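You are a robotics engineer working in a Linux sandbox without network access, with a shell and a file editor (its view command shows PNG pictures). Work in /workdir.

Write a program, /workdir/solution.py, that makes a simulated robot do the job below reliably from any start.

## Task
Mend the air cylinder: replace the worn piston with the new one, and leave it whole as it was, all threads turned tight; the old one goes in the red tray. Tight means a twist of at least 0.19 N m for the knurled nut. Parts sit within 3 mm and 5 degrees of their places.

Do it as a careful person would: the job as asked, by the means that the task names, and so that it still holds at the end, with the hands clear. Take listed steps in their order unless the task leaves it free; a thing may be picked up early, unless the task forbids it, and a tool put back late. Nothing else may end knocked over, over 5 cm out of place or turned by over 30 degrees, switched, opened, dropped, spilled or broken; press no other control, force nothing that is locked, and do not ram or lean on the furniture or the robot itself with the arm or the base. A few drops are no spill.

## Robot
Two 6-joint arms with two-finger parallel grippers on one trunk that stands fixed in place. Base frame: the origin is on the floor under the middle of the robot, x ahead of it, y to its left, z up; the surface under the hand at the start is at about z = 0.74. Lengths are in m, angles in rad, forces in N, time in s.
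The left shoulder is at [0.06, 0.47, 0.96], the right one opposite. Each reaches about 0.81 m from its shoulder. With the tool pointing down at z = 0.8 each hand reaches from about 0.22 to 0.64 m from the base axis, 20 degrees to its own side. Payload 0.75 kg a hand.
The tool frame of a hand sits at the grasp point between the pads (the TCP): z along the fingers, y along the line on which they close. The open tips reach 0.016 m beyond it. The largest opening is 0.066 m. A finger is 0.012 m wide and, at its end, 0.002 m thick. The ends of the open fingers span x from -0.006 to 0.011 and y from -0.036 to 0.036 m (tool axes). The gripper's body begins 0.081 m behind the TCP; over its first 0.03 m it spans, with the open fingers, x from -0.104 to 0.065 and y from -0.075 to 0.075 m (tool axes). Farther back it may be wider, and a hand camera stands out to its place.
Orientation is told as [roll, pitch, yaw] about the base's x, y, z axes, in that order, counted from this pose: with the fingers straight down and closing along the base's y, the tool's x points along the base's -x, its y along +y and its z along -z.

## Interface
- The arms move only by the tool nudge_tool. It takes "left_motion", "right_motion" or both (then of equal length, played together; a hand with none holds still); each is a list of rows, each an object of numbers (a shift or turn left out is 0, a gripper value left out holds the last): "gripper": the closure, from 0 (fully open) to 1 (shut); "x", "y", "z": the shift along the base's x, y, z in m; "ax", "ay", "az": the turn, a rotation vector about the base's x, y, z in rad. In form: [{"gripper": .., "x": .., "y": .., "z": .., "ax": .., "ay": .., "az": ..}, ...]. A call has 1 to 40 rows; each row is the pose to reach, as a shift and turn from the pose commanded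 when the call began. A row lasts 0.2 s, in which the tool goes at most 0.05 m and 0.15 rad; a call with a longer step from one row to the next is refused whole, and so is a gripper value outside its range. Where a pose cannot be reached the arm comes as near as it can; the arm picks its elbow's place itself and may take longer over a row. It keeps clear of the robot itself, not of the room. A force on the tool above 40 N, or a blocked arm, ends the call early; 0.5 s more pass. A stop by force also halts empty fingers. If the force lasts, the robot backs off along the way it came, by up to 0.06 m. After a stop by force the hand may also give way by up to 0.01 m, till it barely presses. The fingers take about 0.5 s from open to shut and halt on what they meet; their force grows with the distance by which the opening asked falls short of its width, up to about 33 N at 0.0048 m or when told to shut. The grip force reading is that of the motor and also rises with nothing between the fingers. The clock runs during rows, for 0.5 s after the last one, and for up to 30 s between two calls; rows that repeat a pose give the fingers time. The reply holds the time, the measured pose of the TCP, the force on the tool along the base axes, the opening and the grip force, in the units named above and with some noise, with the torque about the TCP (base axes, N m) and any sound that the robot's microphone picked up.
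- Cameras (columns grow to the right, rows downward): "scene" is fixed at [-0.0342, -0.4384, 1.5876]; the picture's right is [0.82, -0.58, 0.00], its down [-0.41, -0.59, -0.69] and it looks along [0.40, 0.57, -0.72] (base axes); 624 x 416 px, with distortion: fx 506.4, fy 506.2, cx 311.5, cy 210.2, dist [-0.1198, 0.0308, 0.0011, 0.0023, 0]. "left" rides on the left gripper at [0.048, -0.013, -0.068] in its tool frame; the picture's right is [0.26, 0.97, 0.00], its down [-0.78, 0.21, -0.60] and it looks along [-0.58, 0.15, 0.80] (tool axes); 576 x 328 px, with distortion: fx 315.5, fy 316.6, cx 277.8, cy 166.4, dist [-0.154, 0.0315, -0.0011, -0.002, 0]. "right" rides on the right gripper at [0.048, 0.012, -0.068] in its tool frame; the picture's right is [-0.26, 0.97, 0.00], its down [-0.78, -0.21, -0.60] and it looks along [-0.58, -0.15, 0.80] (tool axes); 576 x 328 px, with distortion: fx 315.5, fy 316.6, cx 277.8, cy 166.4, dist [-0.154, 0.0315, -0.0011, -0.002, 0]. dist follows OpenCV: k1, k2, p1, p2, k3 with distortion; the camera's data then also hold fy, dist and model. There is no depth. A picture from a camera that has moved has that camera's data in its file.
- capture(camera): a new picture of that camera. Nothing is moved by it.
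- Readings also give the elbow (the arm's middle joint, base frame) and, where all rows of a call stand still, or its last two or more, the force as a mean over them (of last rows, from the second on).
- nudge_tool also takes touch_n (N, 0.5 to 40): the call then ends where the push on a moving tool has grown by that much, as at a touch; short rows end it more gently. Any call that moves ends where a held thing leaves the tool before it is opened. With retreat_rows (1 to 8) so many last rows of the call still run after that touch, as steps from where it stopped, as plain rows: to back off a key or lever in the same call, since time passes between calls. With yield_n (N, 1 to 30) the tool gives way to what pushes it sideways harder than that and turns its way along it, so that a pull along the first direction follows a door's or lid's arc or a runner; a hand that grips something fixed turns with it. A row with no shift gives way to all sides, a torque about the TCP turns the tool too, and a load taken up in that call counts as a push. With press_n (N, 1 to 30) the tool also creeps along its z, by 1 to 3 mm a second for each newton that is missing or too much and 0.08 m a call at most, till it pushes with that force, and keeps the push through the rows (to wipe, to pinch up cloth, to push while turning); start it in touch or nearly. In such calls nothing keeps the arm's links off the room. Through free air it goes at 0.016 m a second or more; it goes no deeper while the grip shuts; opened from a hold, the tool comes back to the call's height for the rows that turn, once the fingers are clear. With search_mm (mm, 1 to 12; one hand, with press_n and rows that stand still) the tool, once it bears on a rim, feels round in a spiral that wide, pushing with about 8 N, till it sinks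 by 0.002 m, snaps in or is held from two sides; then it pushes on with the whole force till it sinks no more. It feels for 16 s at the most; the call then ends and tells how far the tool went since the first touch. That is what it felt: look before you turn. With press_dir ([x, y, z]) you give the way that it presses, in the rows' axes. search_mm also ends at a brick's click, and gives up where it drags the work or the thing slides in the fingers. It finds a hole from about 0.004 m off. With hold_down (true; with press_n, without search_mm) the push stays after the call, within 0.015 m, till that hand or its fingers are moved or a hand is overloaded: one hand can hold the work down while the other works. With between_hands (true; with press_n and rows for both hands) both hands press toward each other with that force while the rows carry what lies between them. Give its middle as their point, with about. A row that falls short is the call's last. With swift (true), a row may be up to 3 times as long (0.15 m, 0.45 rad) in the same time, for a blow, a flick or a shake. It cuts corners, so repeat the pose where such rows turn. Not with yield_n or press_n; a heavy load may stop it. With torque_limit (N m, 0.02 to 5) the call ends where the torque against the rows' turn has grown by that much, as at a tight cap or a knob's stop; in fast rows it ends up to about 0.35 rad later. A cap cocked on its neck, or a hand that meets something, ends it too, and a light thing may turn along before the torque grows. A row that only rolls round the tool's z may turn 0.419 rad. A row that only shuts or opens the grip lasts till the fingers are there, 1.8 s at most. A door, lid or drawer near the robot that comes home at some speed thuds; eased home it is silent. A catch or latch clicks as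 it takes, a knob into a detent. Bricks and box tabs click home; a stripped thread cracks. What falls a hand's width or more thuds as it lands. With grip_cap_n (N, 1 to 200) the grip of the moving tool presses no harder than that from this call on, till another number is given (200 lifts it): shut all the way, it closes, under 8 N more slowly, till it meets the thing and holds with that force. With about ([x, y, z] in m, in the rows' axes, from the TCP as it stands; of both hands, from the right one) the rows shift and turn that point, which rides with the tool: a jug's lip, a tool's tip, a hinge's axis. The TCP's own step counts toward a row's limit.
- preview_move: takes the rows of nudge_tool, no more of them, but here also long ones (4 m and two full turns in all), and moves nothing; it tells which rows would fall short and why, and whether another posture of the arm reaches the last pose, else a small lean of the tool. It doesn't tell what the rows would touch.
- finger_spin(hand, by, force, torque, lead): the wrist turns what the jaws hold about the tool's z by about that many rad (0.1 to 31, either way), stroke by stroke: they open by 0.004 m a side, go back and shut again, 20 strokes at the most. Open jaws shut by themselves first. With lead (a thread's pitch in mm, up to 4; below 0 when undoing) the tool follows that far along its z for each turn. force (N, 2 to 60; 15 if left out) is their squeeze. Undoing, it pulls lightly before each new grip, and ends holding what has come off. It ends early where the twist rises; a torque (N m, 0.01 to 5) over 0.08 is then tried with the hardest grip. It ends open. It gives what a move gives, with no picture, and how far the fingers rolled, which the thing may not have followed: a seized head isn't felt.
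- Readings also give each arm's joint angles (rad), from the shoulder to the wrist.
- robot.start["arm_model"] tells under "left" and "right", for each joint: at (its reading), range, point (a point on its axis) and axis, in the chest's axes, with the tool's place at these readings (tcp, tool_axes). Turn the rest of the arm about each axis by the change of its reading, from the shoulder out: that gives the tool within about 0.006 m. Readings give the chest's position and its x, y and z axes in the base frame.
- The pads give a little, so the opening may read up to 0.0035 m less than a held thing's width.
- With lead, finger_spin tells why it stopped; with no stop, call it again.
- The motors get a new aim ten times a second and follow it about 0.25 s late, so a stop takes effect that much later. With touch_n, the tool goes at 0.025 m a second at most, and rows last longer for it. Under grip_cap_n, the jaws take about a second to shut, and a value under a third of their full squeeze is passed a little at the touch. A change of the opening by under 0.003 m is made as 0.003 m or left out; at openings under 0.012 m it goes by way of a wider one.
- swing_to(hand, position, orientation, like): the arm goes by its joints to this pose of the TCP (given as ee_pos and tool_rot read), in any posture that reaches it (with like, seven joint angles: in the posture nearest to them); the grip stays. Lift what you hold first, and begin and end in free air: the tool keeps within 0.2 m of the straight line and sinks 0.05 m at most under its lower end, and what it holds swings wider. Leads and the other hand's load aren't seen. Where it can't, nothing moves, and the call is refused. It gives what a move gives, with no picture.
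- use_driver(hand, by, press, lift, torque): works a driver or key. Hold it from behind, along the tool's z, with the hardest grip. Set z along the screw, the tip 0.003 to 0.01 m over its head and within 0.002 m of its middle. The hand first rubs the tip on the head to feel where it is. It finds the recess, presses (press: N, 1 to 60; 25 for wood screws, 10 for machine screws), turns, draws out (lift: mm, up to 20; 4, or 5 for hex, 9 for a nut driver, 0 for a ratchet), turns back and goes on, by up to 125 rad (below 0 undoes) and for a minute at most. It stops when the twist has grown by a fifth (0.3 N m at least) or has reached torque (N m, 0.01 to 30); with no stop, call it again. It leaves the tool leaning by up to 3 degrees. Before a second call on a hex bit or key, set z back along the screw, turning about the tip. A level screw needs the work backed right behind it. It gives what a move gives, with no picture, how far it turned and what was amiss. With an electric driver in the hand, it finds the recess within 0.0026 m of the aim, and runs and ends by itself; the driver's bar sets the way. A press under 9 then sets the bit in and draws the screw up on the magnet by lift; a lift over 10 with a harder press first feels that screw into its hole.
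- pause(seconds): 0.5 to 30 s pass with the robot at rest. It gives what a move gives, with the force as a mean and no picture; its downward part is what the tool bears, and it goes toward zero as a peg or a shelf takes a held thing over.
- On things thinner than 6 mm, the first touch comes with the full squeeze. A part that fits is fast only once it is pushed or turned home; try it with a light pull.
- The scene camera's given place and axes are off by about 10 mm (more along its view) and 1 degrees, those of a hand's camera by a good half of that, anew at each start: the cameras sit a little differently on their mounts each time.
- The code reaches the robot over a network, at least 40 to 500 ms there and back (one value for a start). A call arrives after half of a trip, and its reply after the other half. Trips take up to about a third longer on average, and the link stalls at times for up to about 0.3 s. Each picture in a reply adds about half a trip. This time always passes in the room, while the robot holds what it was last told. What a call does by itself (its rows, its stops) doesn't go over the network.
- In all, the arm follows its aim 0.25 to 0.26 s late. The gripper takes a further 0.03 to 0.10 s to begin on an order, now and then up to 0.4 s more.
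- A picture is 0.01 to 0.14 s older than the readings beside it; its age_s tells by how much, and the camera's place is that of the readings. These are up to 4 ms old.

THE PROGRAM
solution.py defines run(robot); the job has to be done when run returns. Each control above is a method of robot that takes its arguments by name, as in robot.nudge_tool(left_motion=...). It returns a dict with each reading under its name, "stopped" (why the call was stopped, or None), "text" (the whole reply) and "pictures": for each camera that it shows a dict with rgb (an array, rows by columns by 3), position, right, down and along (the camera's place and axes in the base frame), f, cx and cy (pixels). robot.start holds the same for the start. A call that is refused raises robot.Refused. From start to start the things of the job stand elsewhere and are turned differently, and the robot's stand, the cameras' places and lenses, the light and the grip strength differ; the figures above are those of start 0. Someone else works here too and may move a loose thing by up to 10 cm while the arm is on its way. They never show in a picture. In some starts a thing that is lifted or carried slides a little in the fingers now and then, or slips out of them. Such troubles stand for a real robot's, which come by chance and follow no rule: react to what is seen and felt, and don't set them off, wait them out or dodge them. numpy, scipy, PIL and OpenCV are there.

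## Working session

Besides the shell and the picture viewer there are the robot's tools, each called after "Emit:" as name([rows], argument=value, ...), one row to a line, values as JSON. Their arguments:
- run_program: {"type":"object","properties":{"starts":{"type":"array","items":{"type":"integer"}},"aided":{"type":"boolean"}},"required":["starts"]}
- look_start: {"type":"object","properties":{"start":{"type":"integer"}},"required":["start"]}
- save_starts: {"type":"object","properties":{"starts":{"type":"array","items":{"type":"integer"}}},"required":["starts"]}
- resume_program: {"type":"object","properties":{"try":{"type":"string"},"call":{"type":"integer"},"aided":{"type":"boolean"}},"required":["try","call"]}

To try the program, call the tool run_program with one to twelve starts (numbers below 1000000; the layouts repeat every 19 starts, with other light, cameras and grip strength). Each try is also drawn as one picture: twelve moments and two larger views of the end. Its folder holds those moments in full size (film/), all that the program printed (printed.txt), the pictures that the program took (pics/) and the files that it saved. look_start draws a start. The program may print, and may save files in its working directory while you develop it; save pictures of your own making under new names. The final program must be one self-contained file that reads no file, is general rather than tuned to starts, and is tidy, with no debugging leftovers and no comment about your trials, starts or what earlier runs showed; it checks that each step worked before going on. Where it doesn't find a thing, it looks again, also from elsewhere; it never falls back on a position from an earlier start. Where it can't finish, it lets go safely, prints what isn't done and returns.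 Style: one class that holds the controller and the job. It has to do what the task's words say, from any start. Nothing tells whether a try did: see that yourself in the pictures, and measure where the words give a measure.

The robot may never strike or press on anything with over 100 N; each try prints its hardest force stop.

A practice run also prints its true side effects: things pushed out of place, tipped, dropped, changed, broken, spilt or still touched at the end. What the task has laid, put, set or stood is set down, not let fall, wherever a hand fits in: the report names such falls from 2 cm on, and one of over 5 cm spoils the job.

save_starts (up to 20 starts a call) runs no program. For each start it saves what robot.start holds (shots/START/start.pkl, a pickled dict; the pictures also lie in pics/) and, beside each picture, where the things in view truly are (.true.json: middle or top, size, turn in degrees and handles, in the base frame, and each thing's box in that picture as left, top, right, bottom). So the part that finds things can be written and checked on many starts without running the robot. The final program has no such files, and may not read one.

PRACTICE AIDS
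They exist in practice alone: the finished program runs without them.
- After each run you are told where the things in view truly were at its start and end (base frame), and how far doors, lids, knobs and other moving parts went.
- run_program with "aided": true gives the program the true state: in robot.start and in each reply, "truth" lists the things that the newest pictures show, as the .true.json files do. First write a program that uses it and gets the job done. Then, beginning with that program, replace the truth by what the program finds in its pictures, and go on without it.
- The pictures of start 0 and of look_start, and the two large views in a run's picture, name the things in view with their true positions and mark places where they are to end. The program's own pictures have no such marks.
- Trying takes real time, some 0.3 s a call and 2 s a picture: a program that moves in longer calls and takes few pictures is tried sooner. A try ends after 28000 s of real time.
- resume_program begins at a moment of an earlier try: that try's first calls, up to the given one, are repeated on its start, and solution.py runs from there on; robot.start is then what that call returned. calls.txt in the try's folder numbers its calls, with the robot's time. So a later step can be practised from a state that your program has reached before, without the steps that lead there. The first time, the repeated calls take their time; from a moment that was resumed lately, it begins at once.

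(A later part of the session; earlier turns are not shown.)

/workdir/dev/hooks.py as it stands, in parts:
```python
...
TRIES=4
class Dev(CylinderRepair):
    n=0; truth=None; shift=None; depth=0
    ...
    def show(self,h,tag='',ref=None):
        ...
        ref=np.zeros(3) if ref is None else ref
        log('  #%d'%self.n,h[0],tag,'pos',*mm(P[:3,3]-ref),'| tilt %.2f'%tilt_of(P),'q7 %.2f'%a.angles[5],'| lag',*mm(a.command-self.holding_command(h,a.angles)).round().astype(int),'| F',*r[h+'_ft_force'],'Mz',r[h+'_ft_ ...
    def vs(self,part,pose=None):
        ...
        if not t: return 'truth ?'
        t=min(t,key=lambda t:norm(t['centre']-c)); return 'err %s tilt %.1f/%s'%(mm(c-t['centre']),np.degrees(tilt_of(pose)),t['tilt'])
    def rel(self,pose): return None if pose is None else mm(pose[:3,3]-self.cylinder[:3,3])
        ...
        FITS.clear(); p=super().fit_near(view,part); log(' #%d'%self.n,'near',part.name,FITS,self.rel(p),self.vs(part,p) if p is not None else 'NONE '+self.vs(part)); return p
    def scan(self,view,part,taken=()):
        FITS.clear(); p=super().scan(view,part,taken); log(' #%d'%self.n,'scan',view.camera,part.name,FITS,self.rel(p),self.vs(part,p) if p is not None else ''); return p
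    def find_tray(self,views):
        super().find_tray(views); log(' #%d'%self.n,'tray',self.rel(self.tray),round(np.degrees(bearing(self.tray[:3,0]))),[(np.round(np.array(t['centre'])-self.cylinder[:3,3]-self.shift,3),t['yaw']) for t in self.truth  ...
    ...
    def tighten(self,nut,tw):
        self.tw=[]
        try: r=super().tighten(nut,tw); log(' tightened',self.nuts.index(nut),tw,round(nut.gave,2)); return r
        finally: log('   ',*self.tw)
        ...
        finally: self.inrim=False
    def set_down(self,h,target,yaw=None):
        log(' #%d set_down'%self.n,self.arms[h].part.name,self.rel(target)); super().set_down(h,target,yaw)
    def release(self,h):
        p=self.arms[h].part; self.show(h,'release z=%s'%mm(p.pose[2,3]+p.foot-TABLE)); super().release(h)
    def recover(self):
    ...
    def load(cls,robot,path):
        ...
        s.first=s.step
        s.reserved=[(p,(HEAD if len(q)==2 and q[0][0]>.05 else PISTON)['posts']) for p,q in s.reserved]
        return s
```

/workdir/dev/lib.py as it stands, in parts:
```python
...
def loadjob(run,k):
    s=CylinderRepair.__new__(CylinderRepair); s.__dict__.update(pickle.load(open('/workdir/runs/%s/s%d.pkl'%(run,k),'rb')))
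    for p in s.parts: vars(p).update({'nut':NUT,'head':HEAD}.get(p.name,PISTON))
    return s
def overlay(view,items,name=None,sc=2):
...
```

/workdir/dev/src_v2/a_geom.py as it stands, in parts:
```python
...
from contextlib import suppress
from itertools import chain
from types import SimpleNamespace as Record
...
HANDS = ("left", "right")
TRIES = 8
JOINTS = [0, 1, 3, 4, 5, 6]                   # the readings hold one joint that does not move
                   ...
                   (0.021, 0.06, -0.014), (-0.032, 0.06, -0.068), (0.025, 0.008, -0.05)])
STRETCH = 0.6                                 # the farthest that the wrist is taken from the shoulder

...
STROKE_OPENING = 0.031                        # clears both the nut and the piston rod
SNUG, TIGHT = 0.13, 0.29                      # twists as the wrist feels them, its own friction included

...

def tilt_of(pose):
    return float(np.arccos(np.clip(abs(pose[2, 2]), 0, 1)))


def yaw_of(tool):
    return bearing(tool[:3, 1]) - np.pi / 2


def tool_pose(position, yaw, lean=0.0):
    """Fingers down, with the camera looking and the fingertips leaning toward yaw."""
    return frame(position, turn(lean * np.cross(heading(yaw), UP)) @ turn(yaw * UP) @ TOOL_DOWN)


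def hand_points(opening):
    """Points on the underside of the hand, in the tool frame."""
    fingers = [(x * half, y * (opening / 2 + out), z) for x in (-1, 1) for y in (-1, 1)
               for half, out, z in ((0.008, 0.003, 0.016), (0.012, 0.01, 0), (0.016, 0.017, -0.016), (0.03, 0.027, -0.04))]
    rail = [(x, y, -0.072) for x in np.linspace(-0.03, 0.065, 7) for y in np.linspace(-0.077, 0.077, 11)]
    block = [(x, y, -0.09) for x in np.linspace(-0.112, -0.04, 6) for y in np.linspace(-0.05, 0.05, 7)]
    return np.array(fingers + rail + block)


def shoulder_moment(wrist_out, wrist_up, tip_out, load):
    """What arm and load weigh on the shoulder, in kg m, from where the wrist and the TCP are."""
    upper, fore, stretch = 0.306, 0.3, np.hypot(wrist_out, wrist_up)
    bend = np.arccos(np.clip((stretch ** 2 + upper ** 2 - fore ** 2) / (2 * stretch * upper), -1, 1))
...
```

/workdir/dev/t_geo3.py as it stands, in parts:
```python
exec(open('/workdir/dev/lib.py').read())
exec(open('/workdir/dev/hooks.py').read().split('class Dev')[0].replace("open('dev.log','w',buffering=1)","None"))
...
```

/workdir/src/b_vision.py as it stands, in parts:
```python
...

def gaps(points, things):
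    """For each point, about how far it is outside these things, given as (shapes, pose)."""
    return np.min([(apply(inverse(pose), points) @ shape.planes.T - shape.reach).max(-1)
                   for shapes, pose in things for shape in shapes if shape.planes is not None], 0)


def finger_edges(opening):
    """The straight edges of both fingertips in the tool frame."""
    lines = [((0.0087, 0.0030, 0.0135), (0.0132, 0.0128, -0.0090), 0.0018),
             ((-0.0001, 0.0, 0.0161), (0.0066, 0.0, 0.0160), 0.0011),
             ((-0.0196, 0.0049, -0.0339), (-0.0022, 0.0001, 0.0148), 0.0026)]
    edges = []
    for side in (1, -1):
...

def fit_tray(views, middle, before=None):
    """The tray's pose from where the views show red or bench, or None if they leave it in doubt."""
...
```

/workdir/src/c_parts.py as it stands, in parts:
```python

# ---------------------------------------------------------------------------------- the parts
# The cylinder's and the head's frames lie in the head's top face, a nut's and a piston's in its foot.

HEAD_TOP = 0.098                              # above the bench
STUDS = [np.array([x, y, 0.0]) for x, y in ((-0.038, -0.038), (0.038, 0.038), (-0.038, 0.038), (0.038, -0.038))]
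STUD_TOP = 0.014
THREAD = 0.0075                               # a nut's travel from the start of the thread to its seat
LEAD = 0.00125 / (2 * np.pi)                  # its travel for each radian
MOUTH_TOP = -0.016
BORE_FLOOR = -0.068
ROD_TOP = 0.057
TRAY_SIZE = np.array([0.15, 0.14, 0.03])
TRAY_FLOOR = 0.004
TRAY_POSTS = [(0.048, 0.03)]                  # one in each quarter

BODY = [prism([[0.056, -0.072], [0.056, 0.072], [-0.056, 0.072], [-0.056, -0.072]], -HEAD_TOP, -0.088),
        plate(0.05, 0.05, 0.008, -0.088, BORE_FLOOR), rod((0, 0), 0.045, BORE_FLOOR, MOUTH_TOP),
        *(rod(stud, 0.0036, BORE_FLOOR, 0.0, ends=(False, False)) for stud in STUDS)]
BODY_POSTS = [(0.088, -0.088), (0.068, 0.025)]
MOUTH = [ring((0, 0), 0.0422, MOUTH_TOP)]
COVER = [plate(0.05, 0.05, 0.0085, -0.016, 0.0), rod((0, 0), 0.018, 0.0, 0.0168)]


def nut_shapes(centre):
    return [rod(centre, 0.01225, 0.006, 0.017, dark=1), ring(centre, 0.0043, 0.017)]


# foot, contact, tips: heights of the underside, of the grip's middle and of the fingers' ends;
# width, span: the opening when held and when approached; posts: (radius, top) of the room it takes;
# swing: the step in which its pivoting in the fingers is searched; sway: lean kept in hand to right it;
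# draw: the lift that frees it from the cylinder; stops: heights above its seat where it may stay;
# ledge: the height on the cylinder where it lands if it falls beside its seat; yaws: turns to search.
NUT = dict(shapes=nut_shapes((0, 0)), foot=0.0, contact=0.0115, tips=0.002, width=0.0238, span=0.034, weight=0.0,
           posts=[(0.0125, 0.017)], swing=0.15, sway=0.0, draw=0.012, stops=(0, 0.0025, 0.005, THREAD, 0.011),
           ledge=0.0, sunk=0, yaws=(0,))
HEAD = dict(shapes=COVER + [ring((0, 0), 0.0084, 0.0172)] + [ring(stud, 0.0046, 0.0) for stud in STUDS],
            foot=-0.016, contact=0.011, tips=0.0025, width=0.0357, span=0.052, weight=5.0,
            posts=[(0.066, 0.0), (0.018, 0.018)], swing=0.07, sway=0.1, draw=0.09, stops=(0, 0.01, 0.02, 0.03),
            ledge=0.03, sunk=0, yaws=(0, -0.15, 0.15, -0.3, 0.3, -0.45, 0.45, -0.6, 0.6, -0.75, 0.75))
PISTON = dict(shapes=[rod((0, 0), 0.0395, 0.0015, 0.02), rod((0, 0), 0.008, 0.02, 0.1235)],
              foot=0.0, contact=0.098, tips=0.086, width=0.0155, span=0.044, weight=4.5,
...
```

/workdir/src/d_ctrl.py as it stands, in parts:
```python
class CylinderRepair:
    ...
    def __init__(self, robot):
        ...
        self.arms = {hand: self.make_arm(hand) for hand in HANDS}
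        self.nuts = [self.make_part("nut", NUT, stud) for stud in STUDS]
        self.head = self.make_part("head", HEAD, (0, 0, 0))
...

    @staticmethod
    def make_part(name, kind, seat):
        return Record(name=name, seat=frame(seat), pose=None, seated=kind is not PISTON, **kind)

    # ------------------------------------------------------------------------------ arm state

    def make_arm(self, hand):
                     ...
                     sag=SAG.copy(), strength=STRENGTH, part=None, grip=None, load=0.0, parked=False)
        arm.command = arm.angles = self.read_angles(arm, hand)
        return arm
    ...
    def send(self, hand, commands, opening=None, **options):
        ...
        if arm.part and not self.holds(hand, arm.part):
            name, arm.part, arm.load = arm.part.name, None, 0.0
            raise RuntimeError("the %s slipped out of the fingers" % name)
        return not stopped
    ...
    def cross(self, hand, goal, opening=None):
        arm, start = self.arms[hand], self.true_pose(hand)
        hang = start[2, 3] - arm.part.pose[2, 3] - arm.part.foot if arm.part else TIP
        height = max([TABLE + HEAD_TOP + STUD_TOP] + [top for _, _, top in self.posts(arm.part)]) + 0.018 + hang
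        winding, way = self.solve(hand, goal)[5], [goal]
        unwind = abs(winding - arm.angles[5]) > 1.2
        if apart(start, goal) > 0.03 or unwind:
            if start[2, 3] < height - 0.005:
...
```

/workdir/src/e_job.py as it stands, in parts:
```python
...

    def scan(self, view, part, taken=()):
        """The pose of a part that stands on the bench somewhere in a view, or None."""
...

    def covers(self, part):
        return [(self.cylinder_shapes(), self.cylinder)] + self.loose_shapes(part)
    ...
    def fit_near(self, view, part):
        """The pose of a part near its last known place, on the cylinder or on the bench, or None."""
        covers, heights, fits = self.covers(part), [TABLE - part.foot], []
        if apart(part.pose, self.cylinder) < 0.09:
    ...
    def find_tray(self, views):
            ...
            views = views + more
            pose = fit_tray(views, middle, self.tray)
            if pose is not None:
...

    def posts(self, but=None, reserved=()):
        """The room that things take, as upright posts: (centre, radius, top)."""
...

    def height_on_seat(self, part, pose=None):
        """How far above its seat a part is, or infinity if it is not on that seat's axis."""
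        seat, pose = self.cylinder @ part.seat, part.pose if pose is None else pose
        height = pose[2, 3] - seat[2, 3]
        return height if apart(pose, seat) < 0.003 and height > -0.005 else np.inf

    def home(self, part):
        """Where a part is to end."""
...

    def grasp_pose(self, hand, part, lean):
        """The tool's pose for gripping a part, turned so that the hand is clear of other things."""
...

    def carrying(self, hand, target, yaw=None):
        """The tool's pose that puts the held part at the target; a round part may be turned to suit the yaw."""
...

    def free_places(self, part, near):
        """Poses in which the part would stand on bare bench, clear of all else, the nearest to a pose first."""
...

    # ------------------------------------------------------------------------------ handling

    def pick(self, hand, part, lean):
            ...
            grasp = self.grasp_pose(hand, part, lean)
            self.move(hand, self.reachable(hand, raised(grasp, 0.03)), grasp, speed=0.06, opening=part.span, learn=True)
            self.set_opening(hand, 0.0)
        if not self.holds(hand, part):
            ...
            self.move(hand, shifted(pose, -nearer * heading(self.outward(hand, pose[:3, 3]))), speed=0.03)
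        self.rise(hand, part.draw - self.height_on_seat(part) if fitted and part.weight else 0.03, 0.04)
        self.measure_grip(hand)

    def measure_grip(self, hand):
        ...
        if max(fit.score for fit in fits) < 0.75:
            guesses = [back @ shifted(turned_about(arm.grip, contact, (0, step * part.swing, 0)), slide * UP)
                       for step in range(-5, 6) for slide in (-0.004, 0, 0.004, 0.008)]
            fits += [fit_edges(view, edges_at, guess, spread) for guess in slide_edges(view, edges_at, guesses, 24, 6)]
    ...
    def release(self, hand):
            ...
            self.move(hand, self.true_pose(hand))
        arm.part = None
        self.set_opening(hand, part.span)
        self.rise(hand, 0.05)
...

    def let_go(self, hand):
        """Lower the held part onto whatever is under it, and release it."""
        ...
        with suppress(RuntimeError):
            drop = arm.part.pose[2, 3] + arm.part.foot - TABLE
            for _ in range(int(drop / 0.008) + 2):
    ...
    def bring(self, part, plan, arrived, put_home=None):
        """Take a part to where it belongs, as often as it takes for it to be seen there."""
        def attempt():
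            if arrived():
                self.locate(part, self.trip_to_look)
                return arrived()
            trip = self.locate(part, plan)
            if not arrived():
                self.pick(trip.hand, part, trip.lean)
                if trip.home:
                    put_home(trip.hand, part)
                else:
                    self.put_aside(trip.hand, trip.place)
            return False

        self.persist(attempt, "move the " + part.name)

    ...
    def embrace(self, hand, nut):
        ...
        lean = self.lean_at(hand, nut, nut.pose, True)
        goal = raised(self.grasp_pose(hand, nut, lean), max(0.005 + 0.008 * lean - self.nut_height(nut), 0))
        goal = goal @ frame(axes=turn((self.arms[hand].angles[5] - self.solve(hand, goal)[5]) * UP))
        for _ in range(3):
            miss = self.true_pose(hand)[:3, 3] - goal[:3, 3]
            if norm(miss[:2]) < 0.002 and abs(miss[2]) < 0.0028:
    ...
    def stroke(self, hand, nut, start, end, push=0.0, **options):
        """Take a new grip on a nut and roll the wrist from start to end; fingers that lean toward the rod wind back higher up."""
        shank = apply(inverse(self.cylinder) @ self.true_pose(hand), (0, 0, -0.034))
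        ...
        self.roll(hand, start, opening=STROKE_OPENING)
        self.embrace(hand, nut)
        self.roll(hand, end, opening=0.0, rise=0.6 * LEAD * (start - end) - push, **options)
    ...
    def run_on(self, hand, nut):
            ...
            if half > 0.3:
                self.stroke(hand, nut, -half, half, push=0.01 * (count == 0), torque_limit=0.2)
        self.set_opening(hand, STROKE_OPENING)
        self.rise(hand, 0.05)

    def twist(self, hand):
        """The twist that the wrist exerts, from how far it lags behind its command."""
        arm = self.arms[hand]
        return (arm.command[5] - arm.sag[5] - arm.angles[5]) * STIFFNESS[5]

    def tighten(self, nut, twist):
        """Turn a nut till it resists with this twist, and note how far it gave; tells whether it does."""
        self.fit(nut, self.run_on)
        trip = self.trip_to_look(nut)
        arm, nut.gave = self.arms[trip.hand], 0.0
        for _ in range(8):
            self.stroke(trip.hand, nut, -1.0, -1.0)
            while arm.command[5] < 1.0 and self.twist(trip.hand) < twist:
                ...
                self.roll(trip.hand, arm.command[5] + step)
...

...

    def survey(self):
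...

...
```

```bash
cd /workdir; cat > /tmp/e.py <<'E'
exec(open('/workdir/dev/ed.py').read())
# ---- geometry
sub(A,'from itertools import chain','from itertools import chain, product')
sub(A,'TRIES = 8','TRIES = 12')
sub(A,'''STRETCH = 0.6 ''','''STRAIGHT_ELBOW = 0.23
STRETCH = 0.6 ''')
sub(A,'SNUG, TIGHT = 0.13, 0.29                      # twists as the wrist feels them, its own friction included',
      'SNUG, ENOUGH, TIGHT = 0.13, 0.255, 0.3        # twists as the wrist feels them, its own friction included')
cut(A,'def tilt_of(pose):','def yaw_of(','''def tilt_of(pose):
    """The angle of a pose's z from the vertical, up or down."""
    return float(np.arccos(np.clip(abs(pose[2, 2]), 0, 1)))


def is_upright(pose):
    return pose[2, 2] > 0.9


def angle_between(a, b):
    return norm(pose_error(a, b)[3:])


def slant(grip):
    """The tool's lean at which a part that it holds like this is upright."""
    return float(np.arctan2(-grip[0, 2], -grip[2, 2]))


''')
cut(A,'def hand_points(opening):','def shoulder_moment(','''def hand_points(opening):
    """Points on the underside of hand and wrist in the tool frame, the four corners of the fingertips first."""
    sections = ((0.016, -0.0017, 0.0082, 0.002), (0.0, -0.007, 0.012, 0.009), (-0.016, -0.014, 0.016, 0.017), (-0.04, -0.023, 0.025, 0.027))
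    fingers = [(x, side * (opening / 2 + out), z) for z, *across, out in sections for x in across for side in (-1, 1)]
    camera = product((0.04, 0.052, 0.064), np.linspace(-0.03, 0.03, 5), [-0.056])
    rail = product(np.linspace(-0.03, 0.065, 7), np.linspace(-0.077, 0.077, 11), [-0.072])
    block = product(np.linspace(-0.112, -0.04, 6), np.linspace(-0.05, 0.05, 7), [-0.09])
    wrist = [0.05 * heading(angle) - back * UP for angle in np.arange(16) * np.pi / 8 for back in np.arange(0.12, 0.25, 0.02)]
    return np.array([*fingers, *camera, *rail, *block, *wrist])


''')
# ---- vision
cut(B,'def gaps(points, things):','def finger_edges(','''def gaps(points, things):
    """For each point, about how far it is outside these things, given as (shapes, pose)."""
    least = np.inf
    for shapes, pose in things:
        local = apply(inverse(pose), points)
        for shape in shapes:
            if shape.planes is not None:
                least = np.minimum(least, (local @ shape.planes.T - shape.reach).max(-1))
    return least


''')
s=open(B).read(); i=s.index('def fit_tray(')
open(B,'w').write(s[:i]+'''def blueness(view, points):
    """How much bluer than the bench the picture is at these world points; None if either is hardly in view."""
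    pixels = project(view, apply(inverse(view.pose), points))
    colours = sample(view.image * view.free[..., None], pixels[None], cv2.BORDER_CONSTANT)[0]
    colours, bench = colours[colours.min(1) > 20], top_view(view, TABLE)
    bench = bench[is_bench(bench, points[0])]
    if len(colours) < 0.6 * len(points) or len(bench) < 50:
        return None
    return np.median(colours[:, 2] / colours[:, 0]) / np.median(bench[:, 2] / bench[:, 0])


def fit_tray(views, middle, before=None):
    """The tray's pose from where the views show red or bench: as before if nothing speaks against that, None if in doubt."""
    def inside(points):
        return (np.abs(points)[..., :2] < TRAY_SIZE[:2] / 2 - 0.004).all(-1)

    evidence = np.zeros(GRID.shape[:2], np.float32)
    for view in views:
        foot, rim = top_view(view, TABLE + TRAY_FLOOR), top_view(view, TABLE + TRAY_SIZE[2])
        evidence += 1.0 * (is_red(foot) & is_red(rim)) - (is_bench(foot, middle) | is_bench(rim, middle))
    if before is not None and (evidence[inside(apply(inverse(before), GRID))] < 0).mean() < 0.08:
        return before
    cells = np.stack(np.meshgrid(*[np.arange(-22, 23) * CELL] * 2, 0.0, indexing="ij"), -1)[:, :, 0]
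    yaws = np.arange(0, np.pi, np.pi / 30)
    masks = [np.float32(inside(cells @ turn(yaw * UP))) for yaw in yaws]
    scores = np.array([cv2.filter2D(evidence.clip(-1, 1), -1, mask / mask.sum(), borderType=cv2.BORDER_CONSTANT) for mask in masks])
    score = scores.max(0)
    places = GRID[score > score.max() - 0.03]
    if score.max() < 0.45 or np.ptp(places, axis=0).max() > 0.03:
        return None
    return frame(places.mean(0) + TABLE * UP, turn(yaws[scores.max((1, 2)).argmax()] * UP))
''')
open(C,'w').write('''

# ---------------------------------------------------------------------------------- the parts
# The cylinder's and the head's frames lie in the head's top face, a nut's and a piston's in its foot.

HEAD_TOP = 0.098                              # above the bench
STUDS = [np.array([x, y, 0.0]) for x, y in ((-0.038, -0.038), (0.038, 0.038), (-0.038, 0.038), (0.038, -0.038))]
STUD_TOP = 0.014
THREAD = 0.0075                               # a nut's travel from the start of the thread to its seat
LEAD = 0.00125 / (2 * np.pi)                  # its travel for each radian
MOUTH_TOP = -0.016
BORE_FLOOR = -0.068
ROD_TOP = 0.057
TRAY_SIZE = np.array([0.15, 0.14, 0.03])
TRAY_FLOOR = 0.004
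RUST = 1.31                                   # a worn piston's disc is less blue than this, beside the bench

BODY = [box((-0.056, -0.072, -HEAD_TOP), (0.056, 0.072, -0.088)), plate(0.05, 0.05, 0.008, -0.088, BORE_FLOOR),
        rod((0, 0), 0.045, BORE_FLOOR, MOUTH_TOP), *(rod(stud, 0.0036, BORE_FLOOR, 0.0, ends=(False, False)) for stud in STUDS)]
MOUTH = [ring((0, 0), 0.0422, MOUTH_TOP)]
COVER = [plate(0.05, 0.05, 0.0085, -0.016, 0.0), rod((0, 0), 0.018, 0.0, 0.0168)]
TRAY = [box(TRAY_SIZE * (-0.5, -0.5, 0) + inset, TRAY_SIZE * (0.5, 0.5, 1) - cut) for inset, cut in
        (((0, 0, 0), (0, 0, 0.026)), ((0.144, 0, 0), 0), ((0, 0.134, 0), 0), (0, (0.144, 0, 0)), (0, (0, 0.134, 0)))]


def nut_shapes(centre):
    return [rod(centre, 0.01225, 0.006, 0.017, dark=1), ring(centre, 0.0044, 0.017),
            rod(centre, 0.008, 0.0, 0.006, ends=(True, False)), ring(centre, 0.0045, 0.0)]


# foot, contact, tips: heights of the underside, of the grip's middle and of the fingers' ends;
# width, span: the opening when held and when approached; leans: how far the hand can lean to set it down;
# swing: the step in which its pivoting in the fingers is searched; sway: lean kept in hand to right it;
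# draw: the lift that frees it from the cylinder; stops: heights above its seat where it may stay;
# sunk: how many of its shapes are out of sight on its seat; ledge: where on the cylinder it may land;
# yaws: the turns to search when it stands; tilts: the other ways in which it can lie.
NUT = dict(shapes=nut_shapes((0, 0)), foot=0.0, contact=0.0115, tips=0.002, width=0.0238, span=0.034, weight=0.0,
           leans=(-0.62, 0.75), swing=0.15, sway=0.0, draw=0.012, stops=(0, 0.0025, 0.005, THREAD, 0.011),
           sunk=0, ledge=0.0, yaws=(0,), tilts=(np.pi / 2, np.pi, 0.95))
HEAD = dict(shapes=COVER + [ring((0, 0), 0.0084, 0.0172)] + [ring(stud, 0.0046, 0.0) for stud in STUDS],
            foot=-0.016, contact=0.011, tips=0.0025, width=0.0357, span=0.052, weight=5.0,
            leans=(-0.6, 0.75), swing=0.07, sway=0.1, draw=0.09, stops=(0, 0.01, 0.02, 0.03),
            sunk=0, ledge=0.03, yaws=(0, -0.15, 0.15, -0.3, 0.3, -0.45, 0.45, -0.6, 0.6, -0.75, 0.75), tilts=())
PISTON = dict(shapes=[rod((0, 0), 0.0395, 0.0015, 0.02), rod((0, 0), 0.008, 0.02, 0.1235)],
              foot=0.0, contact=0.098, tips=0.086, width=0.0155, span=0.044, weight=4.5,
              leans=(-1.1, 1.1), swing=0.05, sway=0.06, draw=0.1, stops=(0, 0.017, 0.034, 0.05),
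              sunk=1, ledge=MOUTH_TOP, yaws=(0,), tilts=(1.865,))


def make_part(name, kind, seat):
    outline = np.concatenate([shape.corners for shape in kind["shapes"] if shape.planes is not None] + [[kind["foot"] * UP]])
    return Record(name=name, seat=frame(seat), pose=None, seated=kind is not PISTON, dropped=False, outline=outline,
                  radius=np.linalg.norm(outline[:, :2], axis=1).max(), hand=hand_points(kind["span"]), **kind)


def middle_of(part):
    """The point by which a part is gripped."""
    return apply(part.pose, part.contact * UP)


def heights_of(part):
    return apply(part.pose, part.outline)[:, 2]


def is_sound(part):
    """Whether a part stands upright, and did not get there by a fall."""
    return is_upright(part.pose) and not part.dropped


def resting(part, point, axes):
    """The pose with these axes in which a part rests on a point."""
    return frame(point - np.r_[part.contact * axes[:2, 2], (part.outline @ axes[2]).min()], axes)


def gripping(part, axes, aside=0.003):
    """The tool's pose with these axes round a part, as deep as the fingertips may go."""
    floor = part.pose[2, 3] + part.tips if is_upright(part.pose) else heights_of(part).min() + 0.0015
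    middle = np.r_[middle_of(part)[:2], max(middle_of(part)[2], floor + 0.007)]
    pose = frame(middle, axes) @ frame((-aside, 0, part.contact - part.tips - TIP))
    excess = max(floor - apply(pose, part.hand[:4])[:, 2].min(), 0)
    return pose @ frame((0, 0, excess / axes[2, 2]))


def crowding(part, tool, things):
    """How much of the hand, opened for a part, comes within a centimetre of the bench or of these things."""
    points = apply(tool, part.hand)
    return norm((0.01 - np.r_[gaps(points, things), points[4:, 2] - TABLE]).clip(min=0))
''')
# ---- controller
cut(D,'    @staticmethod\n    def make_part','    # ------------------------------------------------------------------------------ arm state','')
sub(D,'self.make_part(','make_part(')
sub(D,'''        arm.command = arm.angles =''','''        arm.limits[0, 2] = STRAIGHT_ELBOW
        arm.command = arm.angles =''')
sub(D,'''            name, arm.part, arm.load = arm.part.name, None, 0.0
''','''            name, arm.part.dropped, arm.part, arm.load = arm.part.name, True, None, 0.0
''')
cut(D,'        hang = start[2, 3]','        winding, way','''        lowest = apply(arm.grip, arm.part.outline) if arm.part else np.array([TIP * UP])
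        tops = [heights_of(part).max() for part in self.parts if part.pose is not None and part is not arm.part]
        height = max([TABLE + HEAD_TOP + STUD_TOP] + tops) + 0.018 - min((lowest @ pose[2, :3]).min() for pose in (start, goal))
''')
sub(D,'if apart(start, goal) > 0.03 or unwind:','if apart(start, goal) > 0.03 or angle_between(start, goal) > 0.6 or unwind:')
# ---- job
cut(J,'    def scan(self, view, part, taken=()):','    def covers(','''    def fit_resting(self, view, part, points, tilt, reach, taken=()):
        """The best fit of a part that rests with this tilt within reach, in pixels, of one of these points."""
        spin = bearing((self.cylinder if part.pose is None else part.pose)[:3, 0])
        yaws = np.arange(0, 2 * np.pi, 3 * part.swing) if 0 < tilt < np.pi else part.yaws[:None if len(points) > 2 else 3]
        poses = [resting(part, point, turn((spin + yaw) * UP) @ turn((0, tilt, 0))) for point in points for yaw in yaws]
        spread = spread_about(frame(part.contact * UP, turn((0, -tilt, 0))), [0.006, 0.006, 0.0015, 0.012, 0.012, 0.2])
        return fit_standing(view, part.shapes, poses, reach, spread, self.covers(part), [*taken, *self.twins(part)])

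    def scan(self, view, part, taken=(), fallen=True):
        """The pose of a part that is on the bench somewhere in a view, or None."""
        middle, radius = (self.cylinder, 0.45) if part.pose is None else (part.pose, 0.25)
        points = scan_places(view, TABLE, middle[:3, 3], radius)
        for tilt in (0, *part.tilts[:fallen]):
            fit = self.fit_resting(view, part, points[points[:, 0] < self.cylinder[0, 3] + 0.2], tilt, 22, taken)
            if fit.score > 0.68 and fit.count > 30 and fit.place[0, 3] < self.cylinder[0, 3] + 0.2:
                return fit.place if self.is_itself(view, part, fit.place) else None
        return None

    def is_itself(self, view, part, pose):
        """Whether a piston seen here is the one meant; if its colour says otherwise, the other one is noted there."""
        if part.shapes is not self.new.shapes or self.height_on_seat(self.worn) < np.inf or self.height_on_seat(self.new) < np.inf:
            return True
        blue = blueness(view, apply(pose, circle((0, 0), 0.026, 0.02)[:, :3]))
        seen = part if blue is None or not is_upright(pose) else self.new if blue > RUST else self.worn
        if seen is not part:
            seen.pose = pose
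        return seen is part

''')
cut(J,'        covers, heights, fits = self.covers(part), [TABLE - part.foot], []','    def find_tray(','''        heights, fits = [TABLE], []
        if apart(part.pose, self.cylinder) < 0.09:
            for height in part.stops:
                fits.append(fit_standing(view, part.shapes[part.sunk:], [raised(self.cylinder @ part.seat, height)], 0,
                                         [0.0007, 0.0007, 0.003, 0.015, 0.015, 0.02], self.covers(part)))
                fits[-1].score += 0.08
            heights.append(self.cylinder[2, 3] + part.ledge + part.foot)
        if max([fit.score for fit in fits], default=0) < 0.8:
            points = [np.r_[middle_of(part)[:2], height] for height in heights]
            fits.append(max((self.fit_resting(view, part, points, tilt, 40) for tilt in (0, *part.tilts)), key=merit))
        fit = max(fits, key=lambda fit: fit.score * (fit.count > 25))
        return fit.place if fit.score > 0.6 and fit.count > 25 and self.is_itself(view, part, fit.place) else None

    def look_pose(self, hand, part, lean):
        """A pose short of the grip on a part, from which the hand's camera sees all of it."""
        grasp = self.grasp_pose(hand, part, lean)
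        if not is_upright(part.pose) or abs(slant(inverse(grasp) @ part.pose) - lean) > 0.25:
            return self.reachable(hand, grasp @ frame((0, 0, -0.045)))
        back = part.contact * (0.2 + np.sin(tilt_of(grasp))) * heading(yaw_of(grasp))
        return self.reachable(hand, shifted(grasp, 0.05 * UP - back))

    def locate(self, part, plan):
        """Bring a hand above a part and fix the part's pose; returns the plan made for it there."""
        part.seated, wrong = False, []
        views = self.sweep(part.pose[:3, 3], 0.12)
        for _ in range(12):
            trip = plan(part) if is_sound(part) else self.trip_to_look(part)
            self.travel(trip.hand, self.look_pose(trip.hand, part, min(trip.lean, MAX_LEAN)), part.span + 0.004)
            view, before = self.look(trip.hand), part.pose
            if apart(part.pose, self.cylinder) < 0.09:
                self.sight_cylinder(view)
            pose = self.fit_near(view, part)
            if pose is None:
                wrong.append(part.pose[:3, 3])
                pose = next((pose for view in chain([view], views) if (pose := self.scan(view, part, wrong[1:])) is not None), None)
                if pose is None:
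                    break
            elif norm(pose[:3, 3] - before[:3, 3]) < 0.012 and pose[:3, 2] @ before[:3, 2] > 0.9:
                part.pose = pose
                return trip
            part.pose = pose
        part.pose = frame(wrong[0], self.cylinder[:3, :3]) if wrong and part is not self.head else part.pose
        raise RuntimeError("the %s is not to be found" % part.name)

    def blanked(self, view):
        """The view without the worn piston, whose colour is much like the bench's."""
        blank(view, apply(inverse(view.pose) @ self.worn.pose, 1.08 * self.worn.shapes[0].corners))
        return view

    def watch(self):
        """Note from afar whether the tray or the new piston has been moved."""
        views = self.overview()
        if self.on_bench(self.new):
            pose = self.scan(views[0], self.new, fallen=False)
            self.new.pose = self.new.pose if pose is None else pose
        pose = fit_tray([self.blanked(view) for view in views], self.tray[:3, 3], self.tray)
        self.tray = self.tray if pose is None else pose

''')
sub(J,'pose = fit_tray(views, middle, self.tray)','pose = fit_tray([self.blanked(view) for view in views], middle, self.tray)')
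cut(J,'    def posts(self','    def height_on_seat(','''    def obstacles(self, part):
        return self.covers(part) + [(TRAY, self.tray)]

''')
sub(J,'''        seat, pose = self.cylinder @ part.seat, part.pose if pose is None else pose
        height = pose[2, 3] - seat[2, 3]
        return height if apart(pose, seat) < 0.003 and height > -0.005 else np.inf
''','''        seat, pose = self.cylinder @ part.seat, part.pose if pose is None else pose
        if pose is None or apart(pose, seat) > 0.003 or pose[2, 3] < seat[2, 3] - 0.005 or not is_upright(pose):
            return np.inf
        return pose[2, 3] - seat[2, 3]
''')
cut(J,'    def grasp_pose(self','    def carrying(','''    def can_reach(self, hand, pose):
        with suppress(RuntimeError):
            return self.stretch(hand, pose) < STRETCH + 0.002 and self.solve(hand, pose) is not None
        return False

    def grasp_pose(self, hand, part, lean):
        """The tool's pose for gripping a part, turned so that the hand is clear of other things."""
        out, things, fitted = self.outward(hand, part.pose[:3, 3]), self.obstacles(part), self.height_on_seat(part) < np.inf
        if part is self.head:
            yaws = [self.outward(hand, self.cylinder[:3, 3]) + bearing(part.pose[:3, 0]) - bearing(self.cylinder[:3, 0])]
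        else:
            yaws = [out] if fitted else out + SWINGS[np.abs(SWINGS) * lean < 0.25]
        poses = [self.reachable(hand, gripping(part, tool_pose(UP, yaw, lean)[:3, :3]), middle_of(part)) for yaw in yaws]
        pose = min(poses, key=lambda pose: round(crowding(part, pose, things) + 0.01 * (tilt_of(pose) - lean), 3))
        if fitted or (is_upright(part.pose) and gaps(apply(pose, part.hand[4:]), things).min() > 0.002):
            return pose
        return next((other for other in self.other_grasps(hand, part) if self.can_reach(hand, other)), pose)

    def other_grasps(self, hand, part):
        """Grips from all sides on a fallen or cramped part: first those that have room and let it be stood up."""
        things, axis, options = self.obstacles(part), part.pose[:3, 2], []
        for yaw, lean, side in product(bearing(axis) + np.arange(16) * np.pi / 8, (0.06, 0.35, 0.62, 0.75), (1, -1)):
            along = tool_pose(UP, yaw, lean)[:3, 2]
            across = side * np.cross(along, axis) / max(norm(np.cross(along, axis)), 1e-9)
            if abs(across[2]) < 0.36 and across.any():
                pose = gripping(part, np.c_[np.cross(across, along), across, along])
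                held = slant(inverse(pose) @ part.pose)
                cost = crowding(part, pose, things) + crowding(part, pose @ frame((0, 0, -0.045)), things)
                cost += 0.02 * abs(held - np.clip(held, *part.leans)) + 0.02 * abs(across[2]) + 0.003 * lean
                options.append((cost + 0.001 * angle_between(pose, self.true_pose(hand)), pose))
        return [pose for _, pose in sorted(options, key=lambda option: option[0])]

''')
cut(J,'    def free_places(self','    # ------------------------------------------------------------------------------ handling','''    def placing(self, hand, place, yaw):
        """The tool's pose that rests the held part on a place: upright if the hand can lean so far, else on its side or top."""
        arm, point = self.arms[hand], apply(place, self.arms[hand].part.foot * UP)
        wanted = wrap(slant(arm.grip) - np.array([0, 1, -1, 2]) * np.pi / 2)
        leans = wanted.clip(*arm.part.leans)
        lean = leans[np.abs(wanted - leans).clip(min=0.4).argmin()]
        return self.reachable(hand, resting(arm.part, point, (tool_pose(UP, yaw, lean) @ arm.grip)[:3, :3]) @ inverse(arm.grip), point)

    def free_places(self, part, near):
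        """Poses in which the part would stand on bare bench, clear of all else, the nearest to a pose first."""
        cells = GRID[::2, ::2] + TABLE * UP
        room = cv2.distanceTransform(self.bench.astype(np.uint8), cv2.DIST_L2, 5)[::2, ::2] * CELL
        free = (room > max(0.9 * part.radius, 0.03)) & (np.abs(cells[..., 1] - self.cylinder[1, 3]) < 0.36 - 0.9 * part.radius)
        cells = cells[free & (cells[..., 0] > 0.26 + part.radius / 2) & (cells[..., 0] < self.cylinder[0, 3] + 0.1)]
        things = self.obstacles(part) + [(shapes, pose) for shapes, pose in self.reserved if shapes is not part.shapes]
        cells = cells[gaps(cells + 0.008 * UP, things) > max(part.radius + 0.012, 0.04)] - part.foot * UP
        return [frame(cell, self.cylinder[:3, :3]) for cell in cells[np.linalg.norm(cells - near[:3, 3], axis=1).argsort()]]

''')
sub(J,'self.reserved.append((plan(part).place, part.posts))','self.reserved.append((part.shapes, plan(part).place))')
sub(J,'''            self.move(hand, self.reachable(hand, raised(grasp, 0.03)), grasp, speed=0.06, opening=part.span, learn=True)
''','''            above = self.reachable(hand, raised(grasp, 0.03))
            if angle_between(above, self.true_pose(hand)) > 0.6:
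                self.travel(hand, above)
            self.move(hand, above, grasp, speed=0.06, opening=part.span, learn=True)
''')
sub(J,'''        self.rise(hand, part.draw - self.height_on_seat(part) if fitted and part.weight else 0.03, 0.04)
''','''        lift = 0.03 if is_upright(part.pose) else 0.02 + part.contact
        self.rise(hand, max(part.draw - self.height_on_seat(part), lift), 0.04)
''')
sub(J,'''            guesses = [back @ shifted(turned_about(arm.grip, contact, (0, step * part.swing, 0)), slide * UP)
                       for step in range(-5, 6) for slide in (-0.004, 0, 0.004, 0.008)]''','''            guesses = [back @ shifted(turned_about(arm.grip, contact, (0, angle, 0)), slide * UP)
                       for angle in np.arange(-0.9, 0.91, part.swing) for slide in (-0.004, 0, 0.004, 0.008)]''')
sub(J,'''        arm.part = None
        self.set_opening(hand, part.span)''','''        arm.part, part.dropped = None, False
        self.set_opening(hand, part.span)''')
cut(J,'    def set_down(self','    def let_go(','''    def set_down(self, hand, place, yaw):
        self.travel(hand, self.placing(hand, raised(place, 0.035), yaw))
        self.measure_grip(hand)
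        self.move(hand, self.placing(hand, raised(place, -0.002), yaw), speed=0.03)
        self.release(hand)

    def put_aside(self, hand, near):
        """Rest the held part on a free place near a pose; if it has to lie, then so that the next grip can right it."""
        self.watch()
        arm, best = self.arms[hand], (np.inf, None, None)
        things = self.obstacles(arm.part)
        for place, swing in product(self.free_places(arm.part, near), SWINGS):
            yaw, cost = self.outward(hand, place[:3, 3]) + swing, apart(place, near) + 0.02 * abs(swing)
            if cost < best[0]:
                with suppress(RuntimeError):
                    poses = [self.placing(hand, place, yaw)]
                    rest = poses[0] @ arm.grip
                    error = abs(wrap(tilt_of(rest), np.pi / 2))
                    if not is_upright(rest):
                        poses.append(tool_pose(place[:3, 3] + TIP * UP, bearing(-rest[:3, 2]), arm.part.leans[1]))
                    cost += error + 5 * max(self.stretch(hand, poses[-1]) - STRETCH, 0)
                    if error < 0.45 and cost < best[0]:
                        cost += 20 * sum(crowding(arm.part, pose, things) for pose in poses)
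                        if cost < best[0] and self.can_reach(hand, poses[0]):
                            best = (cost, place, yaw)
        if best[1] is None:
            raise RuntimeError("there is no free place for the %s" % arm.part.name)
        self.set_down(hand, *best[1:])

''')
sub(J,'drop = arm.part.pose[2, 3] + arm.part.foot - TABLE','drop = heights_of(arm.part).min() - TABLE')
cut(J,'        def attempt():\n            if arrived():','        self.persist(attempt, "move the','''        def attempt():
            there = is_sound(part) and arrived()
            trip = self.locate(part, self.trip_to_look if there else plan)
            if is_sound(part) and arrived():
                return True
            if not there:
                self.pick(trip.hand, part, trip.lean)
                if trip.home and abs(slant(self.arms[trip.hand].grip) - trip.lean) < 0.3:
                    put_home(trip.hand, part)
                else:
                    self.put_aside(trip.hand, part.pose if trip.home else trip.place)
            return False

''')
cut(J,'        goal = raised(self.grasp_pose(hand, nut, lean)','        for _ in range(3):\n            miss','''        goal = gripping(nut, tool_pose(UP, self.outward(hand, nut.pose[:3, 3]), lean)[:3, :3], aside=0.0)
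        goal = raised(goal, max(0.005 + 0.008 * lean - self.nut_height(nut), 0))
        goal = goal @ frame(axes=turn((self.arms[hand].angles[5] - self.solve(hand, goal)[5]) * UP))
''')
cut(J,'        """Take a new grip on a nut and roll','        self.embrace(hand, nut)','''        """Wind the wrist back to start above a nut, where the piston rod is not in the way, then grip and roll to end."""
        self.rise(hand, 0.014, opening=STROKE_OPENING)
        if not self.roll(hand, start):
            raise RuntimeError("the %s wrist was held up" % hand)
''')
sub(J,'push=0.01 * (count == 0)','push=0.004 * (count == 0)')
sub(J,'''        self.set_opening(hand, STROKE_OPENING)
        self.rise(hand, 0.05)

    def twist''','''        self.rise(hand, 0.05, opening=STROKE_OPENING)

    def twist''')
cut(J,'    def twist(self, hand):','    # ------------------------------------------------------------------------------ the job','''    def twist(self, hand):
        """The twist that the wrist exerts, from its motor and from how far it lags behind its command."""
        arm = self.arms[hand]
        return ((arm.command[5] - arm.sag[5] - arm.angles[5]) * STIFFNESS[5] + self.reading[hand + "_ft_torque"][2]) / 2

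    def tighten(self, nut, twist):
        """Turn a nut till it resists with this twist, or till the grip slips at one that is enough; notes how far it gave."""
        self.fit(nut, self.run_on)
        hand = self.trip_to_look(nut).hand
        arm, nut.gave = self.arms[hand], 0.0
        for _ in range(8):
            self.stroke(hand, nut, -1.0, -1.0)
            felt = [0.0]
            while arm.command[5] < 1.0:
                step = 0.08 if felt[-1] > 0.08 or nut.gave < 0.2 else 0.2
                self.roll(hand, arm.command[5] + step)
                nut.gave += step
                felt.append(self.twist(hand))
                if felt[-1] >= twist or (max(felt) > ENOUGH and np.argmax(felt) < len(felt) - 3):
                    self.roll(hand, arm.angles[5])
                    self.rise(hand, 0.05, opening=STROKE_OPENING)
                    return True
        raise RuntimeError("a nut does not get tight")

''')
sub(J,'self.new.pose = self.scan(view, self.new)\n','self.new.pose = self.scan(view, self.new, fallen=False)\n')
sub(J,'return part.pose[2, 3] + part.foot < TABLE + 0.008','return heights_of(part).min() < TABLE + 0.008')
sub(J,'self.set_down(hand, self.home(part))','self.set_down(hand, self.home(part), self.outward(hand, self.tray[:3, 3]))')
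# ---- hooks
sub(H,"self.nuts.index(nut)","[n is nut for n in self.nuts].index(True)")
sub(H,"def scan(self,view,part,taken=()):","def scan(self,view,part,taken=(),fallen=True):")
sub(H,"super().scan(view,part,taken)","super().scan(view,part,taken,fallen)")
sub(H,"np.degrees(tilt_of(pose)),t['tilt']","np.degrees(np.arccos(np.clip(pose[2,2],-1,1))),t['tilt']")
sub(H,"mm(p.pose[2,3]+p.foot-TABLE))","mm(heights_of(p).min()-TABLE)+' tip %.2f'%np.arccos(np.clip(p.pose[2,2],-1,1)))".replace("mm(heights_of(p).min()-TABLE)+' tip %.2f'%np.arccos(np.clip(p.pose[2,2],-1,1))","(str(mm(heights_of(p).min()-TABLE))+' tip %.2f'%np.arccos(np.clip(p.pose[2,2],-1,1)))"))
sub(H,"for p in s.parts: vars(p).update({'nut':NUT,'head':HEAD}.get(p.name,PISTON))","refresh(s)")
cut(H,"        s.reserved=[(p,","        return s","")
sub(H,"TRIES=4\n",'''def refresh(s):
    for p in s.parts:
        fresh=make_part(p.name,{'nut':NUT,'head':HEAD}.get(p.name,PISTON),p.seat[:3,3])
        vars(p).update({k:v for k,v in vars(fresh).items() if k not in('pose','seated','dropped') or not hasattr(p,k)})
    s.reserved=[(q,p) if isinstance(p,np.ndarray) else (p,q) for p,q in s.reserved]
    s.reserved=[((HEAD if len(q)>2 or (isinstance(q[0],tuple) and q[0][0]>.05) else PISTON)['shapes'],p) for q,p in s.reserved]
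    for a in s.arms.values(): a.limits[0,2]=STRAIGHT_ELBOW
''')
s=open('/workdir/dev/lib.py').read(); h=open(H).read()
s=s.replace("    for p in s.parts: vars(p).update({'nut':NUT,'head':HEAD}.get(p.name,PISTON))\n","    refresh(s)\n").replace("'/workdir/runs/%s/s%d.pkl'%(run,k)","'/workdir/runs/%s/%s.pkl'%(run,k if isinstance(k,str) else 's%d'%k)")
open('/workdir/dev/lib.py','w').write(s+h[h.index('def refresh'):h.index('class Dev')])
E
python3 /tmp/e.py; dev/build.sh dev/full.py; cat > /tmp/t.py <<'E'
exec(open('/workdir/dev/lib.py').read())
j=loadjob('026_start10','l198'); h='right'; nut=[n for n in j.nuts if abs(n.pose[1,3]-j.cylinder[1,3]+.097)<.005][0]
j.watch=lambda:None
def sd(h,place,yaw):
    P=j.placing(h,place,yaw); R=P@j.arms[h].grip; print('   place',mm(place[:3,3]-j.cylinder[:3,3]),'swing %.1f'%wrap(yaw-j.outward(h,place[:3,3])),'tool tilt %.2f'%tilt_of(P),'part tilt %.2f'%np.arccos(R[2,2]),'crowd',mm(crowding(nut,P,j.obstacles(nut))),j.solve(h,P).round(2))
    t=np.arccos(R[2,2]); t=round(t/(np.pi/2))*np.pi/2; nut.pose=resting(nut,place[:3,3],turn(bearing(R[:3,2])*UP)@turn((0,t,0)))
j.set_down=sd
for name,pt,tilt,yaw in (('inv near',(-.01,-.097),np.pi,0),('inv free',(-.1,.0),np.pi,0),('lying',(.07,0),np.pi/2,1.57),('lying2',(.07,0),np.pi/2,0),('lying3',(0,.1),np.pi/2,2),('up',(.07,0),0,0),('far',(.12,.05),np.pi,0)):
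    nut.pose=resting(nut,np.r_[j.cylinder[:2,3]+pt,TABLE],turn(yaw*UP)@turn((0,tilt,0))); print(name)
    for k in range(4):
        t0=time.time(); trip=j.trip_to_look(nut); h=trip.hand; g=j.grasp_pose(h,nut,trip.lean); a=j.arms[h]; a.grip=inverse(g)@nut.pose
        print('  pick',h,'tilt %.2f'%tilt_of(g),'ytilt %.2f'%g[2,1],'slant %.2f'%slant(a.grip),'crowd',mm(crowding(nut,g,j.obstacles(nut))),'min gap',mm(gaps(apply(g,nut.hand),j.obstacles(nut)).min()),'contact',mm(apply(a.grip,nut.contact*UP)),j.solve(h,g).round(2),'%.1fs'%(time.time()-t0))
        a.part=nut; t0=time.time(); j.put_aside(h,nut.pose); a.part=None
        if time.time()-t0>3: print('   slow',time.time()-t0)
        if is_upright(nut.pose): break
E
python3 /tmp/t.py
```

```text
inv near
  pick right tilt 0.75 ytilt -0.00 slant -2.39 crowd 0.0 min gap 10.8 contact [ 5.   0.  13.5] [ 0.4   0.57  2.17  1.94  0.52 -2.6 ] 0.6s
   place [  61.2 -179.4  -98. ] swing -0.5 tool tilt 0.62 part tilt 1.77 crowd 0.0 [0.28 1.15 0.78 0.27 1.79 0.34]
   slow 9.957570314407349
  pick right tilt 0.75 ytilt 0.00 slant -0.82 crowd 0.0 min gap 15.6 contact [ 3.  -0.   6.5] [ 0.58  0.6   2.09 -1.87  0.48  2.46] 0.5s
   place [  61.2 -179.4  -98. ] swing 0.0 tool tilt 0.62 part tilt 0.20 crowd 0.0 [ 0.39  1.2   0.7   0.04  1.86 -0.03]
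inv free
  pick right tilt 0.75 ytilt -0.00 slant -2.39 crowd 0.0 min gap 25.8 contact [ 5.   0.  13.5] [ 0.99  0.54  2.25  0.4  -0.42 -0.21] 0.6s
   place [-138.8   -9.4  -98. ] swing 0.5 tool tilt 0.62 part tilt 1.77 crowd 2.4 [ 1.1   0.96  1.18 -0.18  1.59 -0.35]
   slow 24.486708641052246
  pick right tilt 0.75 ytilt -0.00 slant -0.82 crowd 0.0 min gap 14.1 contact [3.  0.  6.5] [ 0.76  0.53  2.27  2.1   0.54 -2.74] 0.4s
   place [-138.8    0.6  -98. ] swing 1.0 tool tilt 0.62 part tilt 0.20 crowd 0.0 [ 1.2   0.87  1.38 -0.4   1.37 -0.63]
lying
  pick right tilt 0.75 ytilt 0.34 slant 2.25 crowd 27.0 min gap -2.6 contact [ 3.  -0.  14.2] [ 0.42  1.02  1.11  0.88  1.15 -1.46] 0.4s
   place [  71.2 -179.4  -98. ] swing -0.5 tool tilt 0.68 part tilt 1.57 crowd 0.0 [ 0.56  0.57  2.05 -1.63  0.41  2.2 ]
   slow 3.916192054748535
  pick right tilt 0.62 ytilt 0.00 slant 0.95 crowd 0.0 min gap 38.2 contact [ 3.  -0.   6.5] [0.28 1.18 0.73 0.27 1.8  0.35] 0.6s
   place [  71.2 -179.4  -98. ] swing 0.0 tool tilt 0.75 part tilt 0.20 crowd 0.0 [ 0.38  0.57  2.15  0.04 -0.34 -0.03]
lying2
  pick right tilt 0.35 ytilt -0.25 slant -1.33 crowd 18.0 min gap -4.3 contact [ 3.  -0.  10.9] [ 0.56  1.07  0.85  0.39  1.31 -2.75] 0.5s
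   place [  51.2 -119.4  -98. ] swing 0.5 tool tilt 0.24 part tilt 1.57 crowd 0.0 [ 0.46  0.63  1.71  0.27  0.6  -0.76]
  pick right tilt 0.75 ytilt 0.00 slant -0.82 crowd 0.0 min gap 12.6 contact [ 3.  -0.   6.5] [ 0.33  0.62  2.02  1.88  0.46 -2.44] 0.6s
   place [  61.2 -119.4  -98. ] swing -1.0 tool tilt 0.62 part tilt 0.20 crowd 0.0 [0.32 1.09 0.92 0.48 1.58 0.69]
lying3
  pick right tilt 0.35 ytilt 0.14 slant -1.25 crowd 17.2 min gap -1.3 contact [3.  0.  9.1] [ 1.    1.2   0.58 -0.31  1.43  2.21] 0.4s
   place [-108.8   40.6  -98. ] swing -0.5 tool tilt 0.32 part tilt 1.57 crowd 0.0 [ 1.06  0.6   1.8  -0.34  0.49  0.85]
  pick right tilt 0.75 ytilt -0.00 slant -0.82 crowd 0.0 min gap 21.8 contact [ 3.  -0.   6.5] [ 1.17  0.61  2.05 -1.83  0.47  2.41] 0.4s
   place [-108.8   40.6  -98. ] swing 1.5 tool tilt 0.62 part tilt 0.20 crowd 0.0 [ 1.24  0.87  1.39 -0.6   1.18 -0.95]
   slow 3.5525333881378174
up
  pick right tilt 0.62 ytilt 0.00 slant 0.62 crowd 22.7 min gap -2.2 contact [3. 0. 8.] [ 0.48  1.2   0.67  0.63  1.49 -2.02] 0.9s
   place [  71.2 -119.4  -98. ] swing 0.0 tool tilt 0.62 part tilt 0.00 crowd 0.0 [ 0.49  0.6   1.97  0.04 -0.05 -0.03]
far
  pick right tilt 0.35 ytilt 0.00 slant 2.79 crowd 28.2 min gap -7.2 contact [ 2.   0.  13.1] [0.59 1.17 0.66 0.36 1.12 2.03] 0.8s
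   place [  91.2 -119.4  -98. ] swing -1.0 tool tilt 0.35 part tilt 3.14 crowd 0.0 [0.36 1.02 0.98 0.31 1.38 0.77]
  pick right tilt 0.75 ytilt -0.00 slant -2.39 crowd 0.0 min gap 13.8 contact [ 5.   0.  13.5] [ 0.22  0.76  1.69  1.23  0.73 -2.13] 0.6s
   place [  91.2 -149.4  -98. ] swing 1.0 tool tilt 0.62 part tilt 1.77 crowd 0.0 [ 0.61  1.17  0.75 -0.4   1.67 -0.79]
  pick right tilt 0.75 ytilt -0.00 slant -0.82 crowd 0.0 min gap 30.3 contact [3.  0.  6.5] [ 0.15  0.77  1.68  1.16  0.8  -2.16] 0.6s
   place [  91.2 -139.4  -98. ] swing -1.0 tool tilt 0.62 part tilt 0.20 crowd 0.0 [0.26 1.18 0.74 0.48 1.66 0.73]
```

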